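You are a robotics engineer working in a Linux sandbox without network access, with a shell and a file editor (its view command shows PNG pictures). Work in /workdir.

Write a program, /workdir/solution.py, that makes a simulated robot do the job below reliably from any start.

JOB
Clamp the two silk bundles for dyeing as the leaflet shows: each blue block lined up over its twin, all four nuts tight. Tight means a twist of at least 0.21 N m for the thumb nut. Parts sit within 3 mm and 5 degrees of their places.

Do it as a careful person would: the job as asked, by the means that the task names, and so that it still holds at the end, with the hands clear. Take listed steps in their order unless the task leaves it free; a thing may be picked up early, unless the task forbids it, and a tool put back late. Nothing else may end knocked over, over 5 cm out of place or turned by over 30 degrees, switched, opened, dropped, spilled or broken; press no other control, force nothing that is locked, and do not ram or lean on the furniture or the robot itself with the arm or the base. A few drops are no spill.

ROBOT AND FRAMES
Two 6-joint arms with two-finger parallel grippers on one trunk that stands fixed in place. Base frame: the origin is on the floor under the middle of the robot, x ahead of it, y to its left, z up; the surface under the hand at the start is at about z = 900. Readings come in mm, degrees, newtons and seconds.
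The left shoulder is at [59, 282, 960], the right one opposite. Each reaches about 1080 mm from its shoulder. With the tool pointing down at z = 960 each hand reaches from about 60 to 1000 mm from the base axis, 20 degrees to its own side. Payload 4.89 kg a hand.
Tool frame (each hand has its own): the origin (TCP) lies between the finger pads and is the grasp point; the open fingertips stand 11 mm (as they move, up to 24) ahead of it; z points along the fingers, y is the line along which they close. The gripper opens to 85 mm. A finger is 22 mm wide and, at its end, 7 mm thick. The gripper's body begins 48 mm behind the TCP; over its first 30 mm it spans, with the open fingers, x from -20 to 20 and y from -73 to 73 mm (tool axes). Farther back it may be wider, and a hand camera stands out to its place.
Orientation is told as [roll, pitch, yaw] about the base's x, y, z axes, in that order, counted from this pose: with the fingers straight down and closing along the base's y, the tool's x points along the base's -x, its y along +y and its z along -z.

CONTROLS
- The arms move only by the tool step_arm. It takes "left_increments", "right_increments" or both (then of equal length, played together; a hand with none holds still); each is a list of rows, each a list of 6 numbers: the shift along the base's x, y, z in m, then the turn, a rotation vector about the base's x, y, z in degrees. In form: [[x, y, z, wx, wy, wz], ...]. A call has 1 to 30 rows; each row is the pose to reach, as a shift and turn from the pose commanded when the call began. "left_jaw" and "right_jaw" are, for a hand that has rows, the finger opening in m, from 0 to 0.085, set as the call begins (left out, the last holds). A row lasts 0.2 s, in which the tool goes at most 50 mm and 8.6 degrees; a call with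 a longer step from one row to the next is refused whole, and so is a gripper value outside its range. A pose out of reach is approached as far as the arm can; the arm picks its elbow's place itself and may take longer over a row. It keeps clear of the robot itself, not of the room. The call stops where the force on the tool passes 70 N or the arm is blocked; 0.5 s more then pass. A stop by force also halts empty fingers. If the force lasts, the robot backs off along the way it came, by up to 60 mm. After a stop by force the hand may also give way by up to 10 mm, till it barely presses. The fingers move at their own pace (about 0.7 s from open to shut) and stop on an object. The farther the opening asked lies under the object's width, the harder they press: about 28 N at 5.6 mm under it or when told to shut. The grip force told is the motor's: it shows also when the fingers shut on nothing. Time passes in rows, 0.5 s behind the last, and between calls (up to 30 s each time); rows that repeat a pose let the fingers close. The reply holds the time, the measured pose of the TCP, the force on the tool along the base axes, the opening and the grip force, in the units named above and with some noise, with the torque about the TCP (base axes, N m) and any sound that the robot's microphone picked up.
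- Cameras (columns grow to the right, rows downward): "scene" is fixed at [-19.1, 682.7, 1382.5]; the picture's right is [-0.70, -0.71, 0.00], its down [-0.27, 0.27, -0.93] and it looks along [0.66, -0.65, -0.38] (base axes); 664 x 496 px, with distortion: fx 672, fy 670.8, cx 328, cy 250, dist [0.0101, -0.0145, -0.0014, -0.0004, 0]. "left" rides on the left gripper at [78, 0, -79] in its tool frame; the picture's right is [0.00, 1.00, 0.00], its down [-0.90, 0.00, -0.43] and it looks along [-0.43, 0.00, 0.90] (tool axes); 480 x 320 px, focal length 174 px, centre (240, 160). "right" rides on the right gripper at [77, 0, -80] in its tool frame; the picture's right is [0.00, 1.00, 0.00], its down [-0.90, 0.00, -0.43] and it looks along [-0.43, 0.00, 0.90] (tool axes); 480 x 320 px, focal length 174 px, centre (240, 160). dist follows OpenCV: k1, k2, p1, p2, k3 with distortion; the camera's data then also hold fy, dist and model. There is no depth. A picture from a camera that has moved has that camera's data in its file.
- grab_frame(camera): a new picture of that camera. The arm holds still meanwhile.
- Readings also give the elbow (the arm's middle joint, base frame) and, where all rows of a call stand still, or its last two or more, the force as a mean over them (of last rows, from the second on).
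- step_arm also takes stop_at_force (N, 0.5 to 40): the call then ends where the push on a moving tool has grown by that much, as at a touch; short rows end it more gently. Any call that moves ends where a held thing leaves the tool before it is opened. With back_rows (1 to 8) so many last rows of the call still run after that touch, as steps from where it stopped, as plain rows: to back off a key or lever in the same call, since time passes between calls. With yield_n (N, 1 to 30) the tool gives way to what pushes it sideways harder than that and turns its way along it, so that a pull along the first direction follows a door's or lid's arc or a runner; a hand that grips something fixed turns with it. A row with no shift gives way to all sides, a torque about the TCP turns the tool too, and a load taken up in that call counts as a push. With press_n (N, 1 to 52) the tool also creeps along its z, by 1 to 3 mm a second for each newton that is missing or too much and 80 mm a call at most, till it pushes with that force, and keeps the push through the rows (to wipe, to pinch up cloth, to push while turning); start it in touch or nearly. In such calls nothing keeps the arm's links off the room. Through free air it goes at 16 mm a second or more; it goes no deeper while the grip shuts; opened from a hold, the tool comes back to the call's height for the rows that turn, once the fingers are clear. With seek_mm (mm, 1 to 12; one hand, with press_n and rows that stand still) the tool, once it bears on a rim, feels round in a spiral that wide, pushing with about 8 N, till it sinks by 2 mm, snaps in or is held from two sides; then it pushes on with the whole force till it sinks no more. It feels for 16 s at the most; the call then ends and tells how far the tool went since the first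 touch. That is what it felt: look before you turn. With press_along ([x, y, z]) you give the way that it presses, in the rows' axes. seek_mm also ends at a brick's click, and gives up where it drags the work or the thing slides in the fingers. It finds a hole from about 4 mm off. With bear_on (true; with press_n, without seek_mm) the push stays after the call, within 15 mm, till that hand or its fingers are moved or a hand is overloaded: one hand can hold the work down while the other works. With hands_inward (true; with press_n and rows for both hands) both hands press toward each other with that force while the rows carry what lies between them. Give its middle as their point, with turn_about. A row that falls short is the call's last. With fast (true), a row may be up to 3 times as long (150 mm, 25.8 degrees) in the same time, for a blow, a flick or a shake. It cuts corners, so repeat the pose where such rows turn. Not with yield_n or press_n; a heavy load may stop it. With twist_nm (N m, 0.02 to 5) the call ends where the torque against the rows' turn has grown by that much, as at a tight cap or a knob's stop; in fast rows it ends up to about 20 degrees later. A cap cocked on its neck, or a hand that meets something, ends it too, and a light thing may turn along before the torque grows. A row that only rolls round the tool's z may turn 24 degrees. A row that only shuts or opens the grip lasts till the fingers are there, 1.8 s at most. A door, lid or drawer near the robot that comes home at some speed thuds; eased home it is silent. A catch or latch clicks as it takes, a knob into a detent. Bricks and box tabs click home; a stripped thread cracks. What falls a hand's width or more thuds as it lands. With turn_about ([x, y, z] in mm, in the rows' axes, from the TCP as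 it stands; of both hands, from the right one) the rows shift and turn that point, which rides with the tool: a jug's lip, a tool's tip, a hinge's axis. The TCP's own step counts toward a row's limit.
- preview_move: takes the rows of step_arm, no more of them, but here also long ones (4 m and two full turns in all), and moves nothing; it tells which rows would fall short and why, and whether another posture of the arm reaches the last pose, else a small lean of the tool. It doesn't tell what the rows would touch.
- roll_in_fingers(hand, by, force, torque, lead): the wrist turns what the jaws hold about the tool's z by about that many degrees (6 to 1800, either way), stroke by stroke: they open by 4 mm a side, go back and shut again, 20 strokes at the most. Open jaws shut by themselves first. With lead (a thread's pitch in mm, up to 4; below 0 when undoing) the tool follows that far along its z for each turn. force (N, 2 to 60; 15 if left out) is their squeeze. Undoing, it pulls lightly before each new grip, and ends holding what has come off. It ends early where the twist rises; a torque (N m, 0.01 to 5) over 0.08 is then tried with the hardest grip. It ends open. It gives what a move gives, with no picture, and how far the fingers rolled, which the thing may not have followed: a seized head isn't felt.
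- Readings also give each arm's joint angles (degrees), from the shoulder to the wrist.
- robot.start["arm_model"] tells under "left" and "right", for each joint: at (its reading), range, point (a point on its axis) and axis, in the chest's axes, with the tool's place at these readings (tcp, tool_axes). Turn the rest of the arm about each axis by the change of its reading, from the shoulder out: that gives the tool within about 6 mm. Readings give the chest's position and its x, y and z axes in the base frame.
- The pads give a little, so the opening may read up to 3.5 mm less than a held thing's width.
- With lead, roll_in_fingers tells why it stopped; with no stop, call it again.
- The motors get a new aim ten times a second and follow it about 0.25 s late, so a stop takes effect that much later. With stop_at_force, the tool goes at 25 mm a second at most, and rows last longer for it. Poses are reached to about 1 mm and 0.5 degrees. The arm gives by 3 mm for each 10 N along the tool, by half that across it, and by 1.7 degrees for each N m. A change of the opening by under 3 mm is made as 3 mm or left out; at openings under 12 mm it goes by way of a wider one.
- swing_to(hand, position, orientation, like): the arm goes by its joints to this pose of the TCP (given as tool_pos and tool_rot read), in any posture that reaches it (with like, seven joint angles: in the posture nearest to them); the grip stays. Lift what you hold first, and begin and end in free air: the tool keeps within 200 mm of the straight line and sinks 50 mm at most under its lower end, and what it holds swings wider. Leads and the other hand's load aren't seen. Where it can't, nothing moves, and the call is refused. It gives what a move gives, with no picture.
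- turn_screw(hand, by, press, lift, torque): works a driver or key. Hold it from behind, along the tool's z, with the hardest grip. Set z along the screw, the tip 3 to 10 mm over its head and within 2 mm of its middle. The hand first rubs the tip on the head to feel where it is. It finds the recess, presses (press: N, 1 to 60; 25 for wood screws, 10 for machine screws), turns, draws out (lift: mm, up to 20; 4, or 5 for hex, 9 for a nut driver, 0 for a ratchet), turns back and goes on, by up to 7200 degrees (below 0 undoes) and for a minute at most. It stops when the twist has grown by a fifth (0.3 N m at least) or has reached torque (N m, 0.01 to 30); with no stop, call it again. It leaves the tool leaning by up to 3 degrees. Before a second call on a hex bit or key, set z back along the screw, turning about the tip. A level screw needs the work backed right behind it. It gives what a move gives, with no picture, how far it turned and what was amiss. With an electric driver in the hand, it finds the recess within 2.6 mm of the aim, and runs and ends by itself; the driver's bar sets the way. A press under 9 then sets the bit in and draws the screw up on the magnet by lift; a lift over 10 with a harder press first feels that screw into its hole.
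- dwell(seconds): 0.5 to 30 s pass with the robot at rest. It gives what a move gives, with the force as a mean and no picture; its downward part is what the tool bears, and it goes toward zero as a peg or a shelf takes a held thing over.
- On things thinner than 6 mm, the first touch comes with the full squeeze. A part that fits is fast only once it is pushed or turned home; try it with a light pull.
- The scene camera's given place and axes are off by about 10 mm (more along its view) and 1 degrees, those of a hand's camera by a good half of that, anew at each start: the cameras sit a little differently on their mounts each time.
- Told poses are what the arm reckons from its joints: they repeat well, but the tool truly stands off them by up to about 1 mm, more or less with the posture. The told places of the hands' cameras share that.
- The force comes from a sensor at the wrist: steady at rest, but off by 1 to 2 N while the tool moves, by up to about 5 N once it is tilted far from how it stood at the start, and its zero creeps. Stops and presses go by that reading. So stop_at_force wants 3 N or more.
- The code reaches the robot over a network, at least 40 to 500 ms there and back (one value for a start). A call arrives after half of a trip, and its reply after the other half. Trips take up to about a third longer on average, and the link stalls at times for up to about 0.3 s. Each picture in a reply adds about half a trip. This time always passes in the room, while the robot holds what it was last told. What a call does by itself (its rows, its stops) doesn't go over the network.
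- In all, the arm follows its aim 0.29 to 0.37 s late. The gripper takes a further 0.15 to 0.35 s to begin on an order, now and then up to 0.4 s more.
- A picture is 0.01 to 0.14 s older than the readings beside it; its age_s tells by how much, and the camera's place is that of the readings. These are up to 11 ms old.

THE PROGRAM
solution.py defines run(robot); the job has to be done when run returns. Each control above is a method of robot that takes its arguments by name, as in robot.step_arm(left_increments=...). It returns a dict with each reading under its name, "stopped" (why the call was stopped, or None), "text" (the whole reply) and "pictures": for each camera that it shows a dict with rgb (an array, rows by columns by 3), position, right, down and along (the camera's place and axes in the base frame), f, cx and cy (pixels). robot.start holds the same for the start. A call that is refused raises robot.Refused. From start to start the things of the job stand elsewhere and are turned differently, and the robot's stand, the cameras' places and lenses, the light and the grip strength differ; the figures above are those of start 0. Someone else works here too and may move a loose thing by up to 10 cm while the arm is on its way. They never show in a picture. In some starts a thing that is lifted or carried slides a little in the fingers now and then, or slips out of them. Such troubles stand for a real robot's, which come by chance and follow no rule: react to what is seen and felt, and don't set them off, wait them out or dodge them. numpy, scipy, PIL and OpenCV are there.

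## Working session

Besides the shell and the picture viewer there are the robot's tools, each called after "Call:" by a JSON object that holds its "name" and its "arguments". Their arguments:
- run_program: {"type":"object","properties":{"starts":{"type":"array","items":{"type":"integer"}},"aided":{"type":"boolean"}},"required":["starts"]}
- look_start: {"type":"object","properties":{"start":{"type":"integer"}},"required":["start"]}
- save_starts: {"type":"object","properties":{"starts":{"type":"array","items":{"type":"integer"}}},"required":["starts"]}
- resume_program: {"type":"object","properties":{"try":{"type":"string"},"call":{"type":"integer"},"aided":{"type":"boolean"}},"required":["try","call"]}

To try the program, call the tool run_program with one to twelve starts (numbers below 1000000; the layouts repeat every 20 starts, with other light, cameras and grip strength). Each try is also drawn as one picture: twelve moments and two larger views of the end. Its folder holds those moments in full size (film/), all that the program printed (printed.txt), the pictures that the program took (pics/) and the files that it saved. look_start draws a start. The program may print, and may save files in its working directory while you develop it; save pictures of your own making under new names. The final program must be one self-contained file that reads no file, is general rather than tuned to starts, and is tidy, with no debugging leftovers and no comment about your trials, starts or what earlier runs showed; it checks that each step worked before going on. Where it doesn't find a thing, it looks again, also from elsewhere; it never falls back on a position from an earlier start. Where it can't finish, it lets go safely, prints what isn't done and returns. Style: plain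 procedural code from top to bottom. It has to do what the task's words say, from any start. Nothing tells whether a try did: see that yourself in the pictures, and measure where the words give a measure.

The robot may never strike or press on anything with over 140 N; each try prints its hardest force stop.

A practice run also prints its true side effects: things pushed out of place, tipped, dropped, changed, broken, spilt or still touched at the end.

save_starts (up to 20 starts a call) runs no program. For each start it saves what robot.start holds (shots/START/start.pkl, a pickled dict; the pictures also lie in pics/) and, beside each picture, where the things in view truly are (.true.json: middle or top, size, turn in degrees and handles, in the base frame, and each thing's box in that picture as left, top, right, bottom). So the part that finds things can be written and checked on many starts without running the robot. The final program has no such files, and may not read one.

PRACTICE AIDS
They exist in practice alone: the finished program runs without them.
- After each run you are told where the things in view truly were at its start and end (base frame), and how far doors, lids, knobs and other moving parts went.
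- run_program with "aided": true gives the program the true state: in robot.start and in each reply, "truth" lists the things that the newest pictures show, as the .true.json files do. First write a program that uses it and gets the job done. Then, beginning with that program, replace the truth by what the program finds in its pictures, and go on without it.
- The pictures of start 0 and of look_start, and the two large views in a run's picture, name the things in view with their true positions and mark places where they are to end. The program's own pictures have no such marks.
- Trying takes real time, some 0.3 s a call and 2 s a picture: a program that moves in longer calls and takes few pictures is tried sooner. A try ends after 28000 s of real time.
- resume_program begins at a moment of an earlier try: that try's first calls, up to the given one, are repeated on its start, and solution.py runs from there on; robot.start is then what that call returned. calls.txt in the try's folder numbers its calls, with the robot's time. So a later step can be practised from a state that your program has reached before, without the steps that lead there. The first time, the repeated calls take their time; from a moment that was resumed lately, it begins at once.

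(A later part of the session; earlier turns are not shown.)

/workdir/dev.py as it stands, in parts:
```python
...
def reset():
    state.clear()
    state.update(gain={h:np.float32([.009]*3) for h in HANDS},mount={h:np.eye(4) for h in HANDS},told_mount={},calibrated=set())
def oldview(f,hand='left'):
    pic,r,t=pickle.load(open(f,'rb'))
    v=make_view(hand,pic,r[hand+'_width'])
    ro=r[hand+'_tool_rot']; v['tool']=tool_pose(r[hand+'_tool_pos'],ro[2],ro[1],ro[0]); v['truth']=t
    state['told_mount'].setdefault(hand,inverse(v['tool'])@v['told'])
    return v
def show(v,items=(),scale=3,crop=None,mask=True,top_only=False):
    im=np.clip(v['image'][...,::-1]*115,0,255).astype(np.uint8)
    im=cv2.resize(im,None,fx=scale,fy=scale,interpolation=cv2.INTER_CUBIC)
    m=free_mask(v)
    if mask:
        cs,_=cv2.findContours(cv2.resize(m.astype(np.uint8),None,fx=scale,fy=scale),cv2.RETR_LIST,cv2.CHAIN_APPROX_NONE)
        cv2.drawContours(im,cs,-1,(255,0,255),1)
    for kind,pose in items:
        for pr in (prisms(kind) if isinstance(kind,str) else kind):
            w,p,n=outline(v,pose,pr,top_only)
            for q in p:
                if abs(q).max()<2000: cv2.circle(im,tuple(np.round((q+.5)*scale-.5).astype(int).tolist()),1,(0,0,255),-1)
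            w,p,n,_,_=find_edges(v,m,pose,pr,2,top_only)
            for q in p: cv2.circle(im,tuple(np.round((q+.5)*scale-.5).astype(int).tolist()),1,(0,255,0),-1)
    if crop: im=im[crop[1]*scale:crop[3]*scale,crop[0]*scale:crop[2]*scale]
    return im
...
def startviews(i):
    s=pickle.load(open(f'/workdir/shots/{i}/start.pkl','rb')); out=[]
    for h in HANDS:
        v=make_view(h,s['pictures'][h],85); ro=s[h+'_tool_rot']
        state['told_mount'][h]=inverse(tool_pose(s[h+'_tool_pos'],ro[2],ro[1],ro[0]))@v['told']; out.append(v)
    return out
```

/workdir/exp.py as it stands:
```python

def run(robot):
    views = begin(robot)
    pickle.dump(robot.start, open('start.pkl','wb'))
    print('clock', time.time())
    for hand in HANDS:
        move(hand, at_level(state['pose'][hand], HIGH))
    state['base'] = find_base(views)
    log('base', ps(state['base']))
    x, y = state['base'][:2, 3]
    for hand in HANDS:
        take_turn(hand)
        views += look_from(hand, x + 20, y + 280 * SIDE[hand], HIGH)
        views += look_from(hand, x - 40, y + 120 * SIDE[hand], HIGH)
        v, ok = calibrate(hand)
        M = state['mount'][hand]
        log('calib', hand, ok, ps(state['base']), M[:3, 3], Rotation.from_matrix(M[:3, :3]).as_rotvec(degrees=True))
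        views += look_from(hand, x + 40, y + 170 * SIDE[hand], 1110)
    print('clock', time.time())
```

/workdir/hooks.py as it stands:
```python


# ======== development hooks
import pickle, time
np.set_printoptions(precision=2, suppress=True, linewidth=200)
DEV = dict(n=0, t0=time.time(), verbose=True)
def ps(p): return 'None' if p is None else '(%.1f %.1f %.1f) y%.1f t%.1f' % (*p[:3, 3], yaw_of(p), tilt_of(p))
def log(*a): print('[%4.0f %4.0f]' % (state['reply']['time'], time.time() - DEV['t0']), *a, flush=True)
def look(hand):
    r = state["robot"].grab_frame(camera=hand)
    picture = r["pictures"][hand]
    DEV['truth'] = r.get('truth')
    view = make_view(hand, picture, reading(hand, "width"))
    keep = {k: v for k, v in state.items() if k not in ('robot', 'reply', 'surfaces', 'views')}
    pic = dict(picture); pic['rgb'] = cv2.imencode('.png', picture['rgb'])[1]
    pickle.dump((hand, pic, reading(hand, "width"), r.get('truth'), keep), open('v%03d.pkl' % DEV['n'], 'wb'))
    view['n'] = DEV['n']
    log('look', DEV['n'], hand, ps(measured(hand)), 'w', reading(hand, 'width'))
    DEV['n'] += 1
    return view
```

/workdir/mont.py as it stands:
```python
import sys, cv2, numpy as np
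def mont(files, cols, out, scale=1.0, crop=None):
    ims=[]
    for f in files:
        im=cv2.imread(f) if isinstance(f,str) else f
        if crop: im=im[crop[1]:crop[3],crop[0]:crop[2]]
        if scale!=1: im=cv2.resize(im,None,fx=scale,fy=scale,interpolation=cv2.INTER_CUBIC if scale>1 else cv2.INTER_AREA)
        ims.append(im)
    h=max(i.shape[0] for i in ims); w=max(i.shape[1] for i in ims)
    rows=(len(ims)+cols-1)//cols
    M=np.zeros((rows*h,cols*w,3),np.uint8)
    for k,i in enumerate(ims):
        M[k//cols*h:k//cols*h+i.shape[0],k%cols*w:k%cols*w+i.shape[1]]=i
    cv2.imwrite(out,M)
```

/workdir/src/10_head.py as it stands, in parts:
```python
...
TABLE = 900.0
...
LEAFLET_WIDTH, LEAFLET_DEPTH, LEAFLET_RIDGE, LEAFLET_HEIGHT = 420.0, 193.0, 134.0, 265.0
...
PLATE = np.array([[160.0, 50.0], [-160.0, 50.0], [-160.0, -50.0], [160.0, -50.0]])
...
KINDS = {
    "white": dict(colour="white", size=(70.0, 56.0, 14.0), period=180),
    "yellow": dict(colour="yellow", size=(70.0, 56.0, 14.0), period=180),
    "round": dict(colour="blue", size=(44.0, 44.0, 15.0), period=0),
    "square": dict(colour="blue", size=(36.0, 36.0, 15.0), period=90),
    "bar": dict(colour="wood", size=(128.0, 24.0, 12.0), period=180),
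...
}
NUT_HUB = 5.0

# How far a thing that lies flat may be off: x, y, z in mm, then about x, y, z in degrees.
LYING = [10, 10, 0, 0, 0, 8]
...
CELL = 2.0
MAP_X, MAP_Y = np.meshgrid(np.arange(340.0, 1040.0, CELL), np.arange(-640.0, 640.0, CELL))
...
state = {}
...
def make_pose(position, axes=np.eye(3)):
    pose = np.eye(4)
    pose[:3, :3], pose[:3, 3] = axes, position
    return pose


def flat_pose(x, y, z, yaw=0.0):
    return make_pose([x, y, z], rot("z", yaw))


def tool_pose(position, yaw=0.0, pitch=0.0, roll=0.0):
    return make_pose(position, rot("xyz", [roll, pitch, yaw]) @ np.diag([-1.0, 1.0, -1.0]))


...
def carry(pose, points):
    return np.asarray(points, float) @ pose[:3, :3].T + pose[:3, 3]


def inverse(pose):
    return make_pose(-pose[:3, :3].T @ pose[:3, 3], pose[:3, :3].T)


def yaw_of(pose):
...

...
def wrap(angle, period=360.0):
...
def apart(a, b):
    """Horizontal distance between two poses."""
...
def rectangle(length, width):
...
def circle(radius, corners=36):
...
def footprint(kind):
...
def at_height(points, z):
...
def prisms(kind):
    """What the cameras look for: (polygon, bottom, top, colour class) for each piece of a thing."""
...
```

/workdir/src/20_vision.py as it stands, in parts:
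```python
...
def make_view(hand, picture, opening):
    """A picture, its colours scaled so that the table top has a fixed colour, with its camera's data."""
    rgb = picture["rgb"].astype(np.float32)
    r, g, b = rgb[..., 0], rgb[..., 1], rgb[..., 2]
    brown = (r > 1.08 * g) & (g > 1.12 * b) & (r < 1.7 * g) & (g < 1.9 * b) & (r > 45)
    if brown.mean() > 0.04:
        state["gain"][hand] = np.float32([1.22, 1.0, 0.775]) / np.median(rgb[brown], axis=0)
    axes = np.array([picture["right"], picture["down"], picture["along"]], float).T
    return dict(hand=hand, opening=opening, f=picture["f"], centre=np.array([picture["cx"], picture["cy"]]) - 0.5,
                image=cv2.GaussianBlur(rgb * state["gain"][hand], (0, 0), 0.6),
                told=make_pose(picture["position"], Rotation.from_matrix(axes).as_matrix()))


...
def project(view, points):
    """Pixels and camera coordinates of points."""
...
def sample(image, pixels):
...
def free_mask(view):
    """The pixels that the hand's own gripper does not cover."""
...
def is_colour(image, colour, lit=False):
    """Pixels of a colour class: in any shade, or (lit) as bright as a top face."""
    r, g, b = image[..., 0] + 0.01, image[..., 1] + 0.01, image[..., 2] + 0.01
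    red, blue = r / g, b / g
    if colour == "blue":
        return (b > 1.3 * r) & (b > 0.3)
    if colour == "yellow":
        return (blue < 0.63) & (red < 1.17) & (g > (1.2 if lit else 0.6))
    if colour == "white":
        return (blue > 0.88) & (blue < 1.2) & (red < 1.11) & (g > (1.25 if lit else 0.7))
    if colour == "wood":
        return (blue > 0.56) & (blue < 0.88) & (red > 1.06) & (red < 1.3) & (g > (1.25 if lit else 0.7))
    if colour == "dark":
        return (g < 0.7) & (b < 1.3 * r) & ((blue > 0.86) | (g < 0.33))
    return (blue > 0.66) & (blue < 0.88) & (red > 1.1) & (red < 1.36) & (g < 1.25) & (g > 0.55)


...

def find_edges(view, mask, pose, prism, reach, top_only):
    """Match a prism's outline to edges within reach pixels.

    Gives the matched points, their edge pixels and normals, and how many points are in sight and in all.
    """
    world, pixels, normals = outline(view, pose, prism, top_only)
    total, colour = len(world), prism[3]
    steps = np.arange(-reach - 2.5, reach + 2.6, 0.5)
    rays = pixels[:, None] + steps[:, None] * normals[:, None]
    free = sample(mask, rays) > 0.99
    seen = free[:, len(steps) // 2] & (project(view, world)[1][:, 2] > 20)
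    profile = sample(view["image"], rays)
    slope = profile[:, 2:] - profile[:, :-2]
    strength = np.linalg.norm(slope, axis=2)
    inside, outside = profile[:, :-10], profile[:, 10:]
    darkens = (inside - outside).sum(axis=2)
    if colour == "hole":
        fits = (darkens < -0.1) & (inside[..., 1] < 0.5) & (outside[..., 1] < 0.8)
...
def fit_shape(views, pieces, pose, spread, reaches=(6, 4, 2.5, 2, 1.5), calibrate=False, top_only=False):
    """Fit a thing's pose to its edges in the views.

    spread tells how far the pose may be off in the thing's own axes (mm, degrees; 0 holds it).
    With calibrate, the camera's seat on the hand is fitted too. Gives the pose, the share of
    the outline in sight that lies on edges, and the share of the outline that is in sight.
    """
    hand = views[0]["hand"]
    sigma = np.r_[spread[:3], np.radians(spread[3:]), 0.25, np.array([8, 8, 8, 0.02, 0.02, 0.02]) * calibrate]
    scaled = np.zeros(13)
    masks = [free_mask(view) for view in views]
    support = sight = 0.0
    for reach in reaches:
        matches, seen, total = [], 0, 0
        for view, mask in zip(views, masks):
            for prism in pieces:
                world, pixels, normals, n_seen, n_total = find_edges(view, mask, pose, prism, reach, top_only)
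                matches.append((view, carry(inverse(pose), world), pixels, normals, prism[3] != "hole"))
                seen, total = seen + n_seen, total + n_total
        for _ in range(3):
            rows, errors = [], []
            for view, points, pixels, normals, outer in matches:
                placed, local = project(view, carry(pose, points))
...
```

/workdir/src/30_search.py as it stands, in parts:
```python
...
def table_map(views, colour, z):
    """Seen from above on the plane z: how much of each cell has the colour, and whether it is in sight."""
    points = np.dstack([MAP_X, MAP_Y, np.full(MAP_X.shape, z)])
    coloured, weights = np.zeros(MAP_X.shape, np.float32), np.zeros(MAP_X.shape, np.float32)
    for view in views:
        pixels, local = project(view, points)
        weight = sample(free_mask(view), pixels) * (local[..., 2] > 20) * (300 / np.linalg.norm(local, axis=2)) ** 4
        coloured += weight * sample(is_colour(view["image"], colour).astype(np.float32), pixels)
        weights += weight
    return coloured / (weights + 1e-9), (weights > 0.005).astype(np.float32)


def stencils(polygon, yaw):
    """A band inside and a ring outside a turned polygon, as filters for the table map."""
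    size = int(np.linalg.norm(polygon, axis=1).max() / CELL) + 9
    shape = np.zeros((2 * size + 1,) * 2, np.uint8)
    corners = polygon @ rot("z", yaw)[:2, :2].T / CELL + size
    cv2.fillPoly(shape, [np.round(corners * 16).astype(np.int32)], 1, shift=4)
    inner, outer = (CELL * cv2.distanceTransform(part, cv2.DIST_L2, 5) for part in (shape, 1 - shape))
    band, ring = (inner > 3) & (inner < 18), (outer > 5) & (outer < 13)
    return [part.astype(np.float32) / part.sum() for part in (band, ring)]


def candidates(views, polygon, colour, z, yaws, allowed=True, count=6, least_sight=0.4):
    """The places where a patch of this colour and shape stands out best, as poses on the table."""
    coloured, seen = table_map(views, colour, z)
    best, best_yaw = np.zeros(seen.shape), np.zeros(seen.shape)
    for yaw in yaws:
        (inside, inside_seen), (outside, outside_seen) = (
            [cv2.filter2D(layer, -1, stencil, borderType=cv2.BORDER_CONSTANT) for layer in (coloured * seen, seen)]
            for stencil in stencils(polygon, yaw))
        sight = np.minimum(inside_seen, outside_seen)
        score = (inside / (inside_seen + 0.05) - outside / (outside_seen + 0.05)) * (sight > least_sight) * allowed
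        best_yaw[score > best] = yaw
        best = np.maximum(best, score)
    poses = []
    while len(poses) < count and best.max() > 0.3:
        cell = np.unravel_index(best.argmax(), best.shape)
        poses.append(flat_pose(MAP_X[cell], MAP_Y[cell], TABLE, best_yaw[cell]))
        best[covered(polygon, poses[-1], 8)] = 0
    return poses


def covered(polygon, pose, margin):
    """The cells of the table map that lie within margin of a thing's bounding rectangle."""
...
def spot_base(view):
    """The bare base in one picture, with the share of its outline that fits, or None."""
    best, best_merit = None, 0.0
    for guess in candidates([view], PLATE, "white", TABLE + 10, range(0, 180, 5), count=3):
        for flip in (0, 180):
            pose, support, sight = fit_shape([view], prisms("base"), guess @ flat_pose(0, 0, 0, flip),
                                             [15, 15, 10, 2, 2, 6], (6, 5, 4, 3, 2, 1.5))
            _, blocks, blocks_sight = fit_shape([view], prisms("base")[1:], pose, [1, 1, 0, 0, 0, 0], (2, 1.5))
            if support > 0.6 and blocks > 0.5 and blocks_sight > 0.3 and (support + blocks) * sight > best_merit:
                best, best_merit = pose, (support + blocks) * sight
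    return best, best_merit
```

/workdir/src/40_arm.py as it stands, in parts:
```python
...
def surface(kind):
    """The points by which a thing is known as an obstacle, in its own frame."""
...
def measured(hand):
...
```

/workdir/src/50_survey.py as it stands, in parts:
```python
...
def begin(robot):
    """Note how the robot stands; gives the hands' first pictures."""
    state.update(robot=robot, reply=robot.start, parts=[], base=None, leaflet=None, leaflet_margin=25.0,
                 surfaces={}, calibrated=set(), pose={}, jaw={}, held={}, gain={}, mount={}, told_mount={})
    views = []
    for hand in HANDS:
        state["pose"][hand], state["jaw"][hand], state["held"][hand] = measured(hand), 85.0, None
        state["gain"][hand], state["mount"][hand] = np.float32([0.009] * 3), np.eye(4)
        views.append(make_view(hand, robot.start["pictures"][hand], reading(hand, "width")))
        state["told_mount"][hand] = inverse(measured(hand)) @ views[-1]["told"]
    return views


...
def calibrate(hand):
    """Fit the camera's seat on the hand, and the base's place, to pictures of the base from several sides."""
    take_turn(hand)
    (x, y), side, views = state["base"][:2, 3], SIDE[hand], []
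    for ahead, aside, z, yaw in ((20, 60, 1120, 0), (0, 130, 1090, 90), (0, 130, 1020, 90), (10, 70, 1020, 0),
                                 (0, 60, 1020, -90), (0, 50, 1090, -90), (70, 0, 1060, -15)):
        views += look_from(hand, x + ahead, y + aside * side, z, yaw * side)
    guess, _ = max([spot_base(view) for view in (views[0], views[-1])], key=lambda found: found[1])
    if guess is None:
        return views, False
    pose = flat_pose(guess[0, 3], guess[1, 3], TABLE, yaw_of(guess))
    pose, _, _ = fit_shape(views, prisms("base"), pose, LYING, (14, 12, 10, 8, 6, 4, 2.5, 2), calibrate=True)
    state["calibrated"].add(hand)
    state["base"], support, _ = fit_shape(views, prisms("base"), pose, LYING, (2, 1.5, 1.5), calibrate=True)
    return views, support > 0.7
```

```bash
cd /workdir; sed -i "s/^def log(\*a): print(\(.*\), flush=True)/LOG = open('log.txt', 'w')\ndef log(*a): print(\1, file=LOG, flush=True)/" hooks.py; grep -n "def log" -B1 hooks.py
cat >> dev.py <<'E'
def loadview(f,use_state=False):
    hand,pic,w,truth,keep=pickle.load(open(f,'rb'))
    pic['rgb']=cv2.imdecode(pic['rgb'],1)
    if use_state: state.update(keep); state.setdefault('surfaces',{})
    v=make_view(hand,pic,w); v['truth']=truth; v['keep']=keep; v['file']=f
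    if 'set_load' in globals(): set_load(v,keep['held'][hand])
    return v
def loadrun(d,n=None):
    fs=sorted(glob.glob(d+'/v*.pkl'))[:n]
    reset(); loadview(fs[-1],True)
    vs=[loadview(f) for f in fs]
    T={}
    for v in vs:
        for t in v['truth'] or []: T[(t['name'],tuple(t['centre']))]=t
    return vs,list(T.values())
def kind_of(name):
    for k in ('white','yellow','round','square','bar','nut','base','leaflet'):
        if k in name.split() and 'city' not in name: return k
E
cat > t3.py <<'E'
from dev import *
from mont import mont
ims=[]
for d in ('2','8','12','18'):
    vs,T=loadrun('runs/013_start'+d)
    for k in (11,12,19,10): ims.append(show(vs[k],[],1))
    l=[t for t in T if 'leaf' in t['name']][0]
    P=flat_pose(*l['centre'][:2],900,l['yaw']+90)@flat_pose(-96.5,0,0)
    for k in (1,11,12,19):
        v=vs[k]; out=[]
        for pt in ([6,150,12],[3,100,6],[60,203,120],[100,200,0],[180,200,0],[-10,150,0],[80,222,0]):
            px,_=project(v,carry(P,[pt])); out.append(sample(v['image'],px[None])[0,0])
        print(d,k,*out)
mont(ims,4,'v/a.png')
E
python t3.py
```

```text
8-LOG = open('log.txt', 'w')
9:def log(*a): print('[%4.0f %4.0f]' % (state['reply']['time'], time.time() - DEV['t0']), *a, file=LOG, flush=True)
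2 1 [2.03 1.96 1.85] [0. 0. 0.] [0. 0. 0.] [1.17 1.17 1.1 ] [1.31 1.3  1.23] [1.26 1.03 0.81] [1.02 0.84 0.64]
2 11 [2.27 2.22 2.12] [2.21 2.14 2.02] [1.93 1.92 1.84] [1.15 1.15 1.1 ] [1.19 1.18 1.12] [1.38 1.15 0.88] [1.   0.82 0.64]
2 12 [2.3  2.25 2.14] [2.24 2.17 2.05] [1.66 1.64 1.56] [1.18 1.19 1.13] [1.28 1.28 1.21] [1.48 1.22 0.94] [1.07 0.89 0.7 ]
2 19 [2.27 2.23 2.1 ] [2.27 2.24 2.12] [1.74 1.72 1.62] [1.16 1.17 1.12] [1.2  1.2  1.13] [1.42 1.17 0.92] [0.96 0.8  0.62]
8 1 [1.53 1.52 1.46] [1.41 1.37 1.28] [0.68 0.66 0.65] [1.23 1.21 1.14] [1.32 1.31 1.23] [1.11 0.94 0.74] [0.87 0.72 0.56]
8 11 [1.86 1.85 1.79] [1.84 1.8  1.73] [1.7  1.69 1.63] [1.37 1.34 1.25] [1.38 1.35 1.26] [1.2  0.99 0.79] [0.94 0.78 0.62]
8 12 [1.94 1.92 1.85] [1.89 1.86 1.78] [0.89 0.86 0.83] [1.44 1.42 1.31] [1.46 1.44 1.33] [1.26 1.05 0.84] [1.07 0.88 0.69]
8 19 [1.86 1.83 1.75] [1.75 1.72 1.63] [1.67 1.66 1.58] [1.38 1.34 1.24] [1.46 1.43 1.32] [1.2  1.   0.79] [1.   0.82 0.64]
12 1 [0. 0. 0.] [0. 0. 0.] [0. 0. 0.] [1.26 1.23 1.17] [1.34 1.31 1.24] [0. 0. 0.] [1.01 0.82 0.64]
12 11 [2.11 2.09 2.  ] [1.97 1.93 1.83] [1.65 1.63 1.55] [1.32 1.31 1.22] [1.42 1.41 1.33] [1.33 1.11 0.86] [1.12 0.92 0.71]
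12 12 [2.05 2.02 1.93] [0. 0. 0.] [0. 0. 0.] [1.27 1.25 1.16] [1.42 1.4  1.32] [1.34 1.11 0.86] [1.13 0.92 0.71]
12 19 [2.08 2.06 1.95] [2.01 1.98 1.87] [1.98 1.94 1.86] [1.26 1.24 1.15] [1.41 1.39 1.3 ] [1.32 1.1  0.85] [1.09 0.89 0.69]
18 1 [1.59 1.55 1.42] [0. 0. 0.] [0. 0. 0.] [1.31 1.3  1.21] [1.41 1.4  1.3 ] [1.1  0.9  0.69] [0.92 0.75 0.58]
18 11 [1.82 1.8  1.63] [1.95 1.9  1.73] [1.44 1.42 1.31] [1.34 1.33 1.23] [1.44 1.42 1.33] [1.18 0.97 0.75] [0.92 0.76 0.6 ]
18 12 [1.92 1.89 1.73] [1.91 1.86 1.7 ] [1.52 1.5  1.41] [1.39 1.37 1.29] [1.49 1.47 1.38] [1.23 1.01 0.77] [0.95 0.77 0.6 ]
18 19 [1.84 1.81 1.66] [1.92 1.88 1.72] [1.02 1.   0.91] [1.41 1.38 1.3 ] [1.53 1.51 1.42] [1.21 1.   0.77] [0.97 0.8  0.62]
```

View /workdir/v/a.png

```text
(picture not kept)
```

```bash
cd /workdir; cat src/*.py hooks.py exp.py | grep -v "print('clock'" > solution.py
```

```text
(no output)
```

```bash
cd /workdir; python - <<'E'
p='/workdir/src/30_search.py'; s=open(p).read()
s=s.replace('''    size = int(np.linalg.norm(polygon, axis=1).max() / CELL) + 9
''','''    size = int(min(np.linalg.norm(polygon, axis=1).max(), 170) / CELL) + 9
''')
s=s.replace('''        poses.append(flat_pose(MAP_X[cell], MAP_Y[cell], TABLE, best_yaw[cell]))
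        best[covered(polygon, poses[-1], 8)] = 0
    return poses''','''        found.append((best[cell], flat_pose(MAP_X[cell], MAP_Y[cell], TABLE, best_yaw[cell])))
        best[covered(polygon, found[-1][1], 8)] = 0
    return found''').replace('''    poses = []
    while len(poses) < count''','''    found = []
    while len(found) < count''').replace('stands out best, as poses on the table.','stands out best, as (score, pose on the table).').replace('for guess in candidates([view], PLATE','for _, guess in candidates([view], PLATE')
s+='''

def nearest_views(views, pose, count):
    """The views that show a place from nearest."""
    ranked = []
    for view in views:
        pixels, local = project(view, carry(pose, at_height(circle(20, 8), 12.0)))
        if local[:, 2].min() > 20 and sample(view["mask"], pixels[None]).mean() > 0.7:
            ranked.append((np.linalg.norm(local[0]), view))
    return [view for _, view in sorted(ranked, key=lambda entry: entry[0])[:count]]


def spot_leaflet(views):
    """The leaflet, found by the front corner that is nearer to the base, on either side of it; or None."""
    foot = rectangle(LEAFLET_DEPTH, LEAFLET_WIDTH) + [LEAFLET_DEPTH / 2, 0]
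    found = []
    for side in (1, -1):
        allowed = ((MAP_Y - state["base"][1, 3]) * side > 170) & (np.abs(MAP_X - state["base"][0, 3]) < 200)
        found += [(score, pose @ flat_pose(0, side * LEAFLET_WIDTH / 2, 0), nearest_views(views, pose, 3))
                  for score, pose in candidates(views, foot + [0, side * LEAFLET_WIDTH / 2], "white", TABLE,
                                                range(-15, 16, 3), allowed, count=1)]
    score, pose, showing = max(found + [(0, None, [])], key=lambda entry: entry[0])
    if score < 0.6 or not showing:
        return None
    return fit_shape(showing, [(foot, 0.0, 0.0, "white")], pose, [6, 6, 0, 0, 0, 3], (4, 3, 2))[0]


def fit_part(views, kind, pose, reaches=(5, 3.5, 2.5, 2, 1.5)):
    """Fit a part that lies flat; gives its pose and how well it fits, from 0 to 1."""
    spread = LYING if KINDS[kind]["period"] else LYING[:5] + [0]
    pose, support, sight = fit_shape(views, prisms(kind)[:1], pose, spread, reaches)
    return pose, support * min(1.0, sight / 0.6)


def spot_parts(views, kind, allowed):
    """All parts of a kind that lie on the allowed cells of the table, as (fit, pose), the best first."""
    spec, found = KINDS[kind], []
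    yaws = range(0, spec["period"] or 1, 6 if kind == "bar" else 15)
    for _, guess in candidates(views, footprint(kind), spec["colour"], TABLE + 10, yaws, allowed, 7 if kind == "nut" else 4):
        showing = nearest_views(views, guess, 3)
        if showing:
            pose, fit = fit_part(showing, kind, guess)
            if kind in RIVAL and max(fit_part(showing, RIVAL[kind], guess @ flat_pose(0, 0, 0, yaw))[1]
                                     for yaw in (0, 30, 60)) > fit:
                continue
            if fit > 0.6 and all(apart(pose, other) > 20 for _, other in found):
                found.append((fit, pose))
    return sorted(found, key=lambda entry: -entry[0])


def open_table():
    """The cells of the table map beside the base and the leaflet."""
    allowed = ~covered(PLATE, state["base"], 4)
    if state["leaflet"] is not None:
        allowed &= ~covered(surface("leaflet")[:, :2], state["leaflet"], 4)
    return allowed
'''
s=s.replace('sample(free_mask(view), pixels)','sample(view["mask"], pixels)')
open(p,'w').write(s)
p='/workdir/src/20_vision.py'; s=open(p).read()
s=s.replace('''    return dict(hand=hand, opening=opening, f=picture["f"], centre=np.array([picture["cx"], picture["cy"]]) - 0.5,
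                image=cv2.GaussianBlur(rgb * state["gain"][hand], (0, 0), 0.6),
                told=make_pose(picture["position"], Rotation.from_matrix(axes).as_matrix()))
''','''    view = dict(hand=hand, opening=opening, f=picture["f"], centre=np.array([picture["cx"], picture["cy"]]) - 0.5,
                image=cv2.GaussianBlur(rgb * state["gain"][hand], (0, 0), 0.6),
                told=make_pose(picture["position"], Rotation.from_matrix(axes).as_matrix()))
    if hand not in state["told_mount"]:
        state["told_mount"][hand] = inverse(state["pose"][hand]) @ view["told"]
    view["mask"] = free_mask(view)
    return view
''')
s=s.replace('def find_edges(view, mask, pose','def find_edges(view, pose').replace('sample(mask, rays)','sample(view["mask"], rays)')
s=s.replace('''    masks = [free_mask(view) for view in views]
''','').replace('for view, mask in zip(views, masks):','for view in views:').replace('find_edges(view, mask, pose, prism','find_edges(view, pose, prism')
s=s.replace('(blue > 0.88) & (blue < 1.2)','(blue > 0.86) & (blue < 1.2)').replace('(blue > 0.56) & (blue < 0.88) & (red > 1.06)','(blue > 0.56) & (blue < 0.86) & (red > 1.06)')
open(p,'w').write(s)
p='/workdir/src/10_head.py'; s=open(p).read()
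s=s.replace('NUT_HUB = 5.0\n','NUT_HUB = 5.0\nRIVAL = {"round": "square", "square": "round"}  # parts of one colour\n')
open(p,'w').write(s)
p='/workdir/src/50_survey.py'; s=open(p).read()
s=s.replace('''        state["told_mount"][hand] = inverse(measured(hand)) @ views[-1]["told"]
''','')
s=s.replace('''    state["calibrated"].add(hand)
''','''    state["calibrated"].add(hand)
    for view in views:
        view["mask"] = free_mask(view)
''')
open(p,'w').write(s)
p='/workdir/dev.py'; s=open(p).read()
s=s.replace("m=free_mask(v)","m=v['mask']").replace("find_edges(v,m,pose","find_edges(v,pose").replace("told_mount={},calibrated=set())","told_mount={},calibrated=set(),pose={},surfaces={})")
s=s.replace('''    v=make_view(hand,pic,r[hand+'_width'])
    ro=r[hand+'_tool_rot']; v['tool']=tool_pose(r[hand+'_tool_pos'],ro[2],ro[1],ro[0]); v['truth']=t
''','''    ro=r[hand+'_tool_rot']; state['pose'][hand]=tool_pose(r[hand+'_tool_pos'],ro[2],ro[1],ro[0])
    v=make_view(hand,pic,r[hand+'_width']); v['tool']=state['pose'][hand]; v['truth']=t
''').replace("v=make_view(h,s['pictures'][h],85); ro=s[h+'_tool_rot']","ro=s[h+'_tool_rot']; state['pose'][h]=tool_pose(s[h+'_tool_pos'],ro[2],ro[1],ro[0]); v=make_view(h,s['pictures'][h],85)")
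open(p,'w').write(s)
E
cat > t4.py <<'E'
from dev import *
import sys,time
for d in sys.argv[1:]:
    vs,T=loadrun(d); t0=time.time()
    l=[t for t in T if 'leaf' in t['name']][0]
    P=flat_pose(*l['centre'][:2],900,l['yaw']+90)@flat_pose(-96.5,0,0)
    sv=[vs[k] for k in (0,1,2,8,9,10,11,12,18,19)]
    state['leaflet']=L=spot_leaflet(sv)
    e=inverse(P)@L if L is not None else None
    s='%s leaf %s %.1fs|'%(d[5:],None if e is None else '%.0f %.0f %.1f'%(e[0,3],e[1,3],yaw_of(e)),time.time()-t0)
    al=open_table()
    for k in KINDS:
        tt=[t for t in T if kind_of(t['name'])==k]; F=spot_parts(sv,k,al); s+=' '+k[:2]+('' if len(F)=={'bar':2,'nut':4}.get(k,1) else '!!!')
        for f,p in F:
            t=min(tt,key=lambda t:np.hypot(*(p[:2,3]-t['centre'][:2])))
            s+=' %.2f/%.1f'%(f,np.hypot(*(p[:2,3]-t['centre'][:2])))
            if KINDS[k]['period']: s+='/%.0f'%wrap(yaw_of(p)-t['yaw']-45*(k=='square'),KINDS[k]['period'])
    print(s,'%.0fs'%(time.time()-t0))
E
python t4.py runs/013*
```

```text
013_start12 leaf 1 -3 0.3 1.1s| wh 0.90/0.4/-1 ye 0.88/0.8/0 ro 1.00/0.6 sq 0.96/0.2/-0 ba!!! nu 1.00/0.6 1.00/1.0 1.00/0.7 0.95/0.2 5s
013_start18 leaf 1 -3 0.0 1.1s| wh 0.91/0.4/0 ye 0.81/0.9/0 ro 1.00/2.0 sq 0.94/0.8/-1 ba!!! nu 1.00/0.9 0.98/0.4 0.98/0.4 0.82/0.6 5s
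013_start2 leaf 1 -3 0.2 1.1s| wh 0.91/0.5/0 ye 0.95/0.5/-0 ro 0.98/0.3 sq 0.97/1.2/-1 ba!!! nu 1.00/0.7 1.00/0.6 0.99/0.8 0.98/0.8 5s
013_start8 leaf 0 -4 -0.1 1.0s| wh 0.73/0.9/0 ye 0.88/1.5/0 ro 0.95/1.6 sq 0.84/0.7/0 ba!!! nu 1.00/1.8 0.81/0.4 0.78/1.5 0.74/1.2 5s
```

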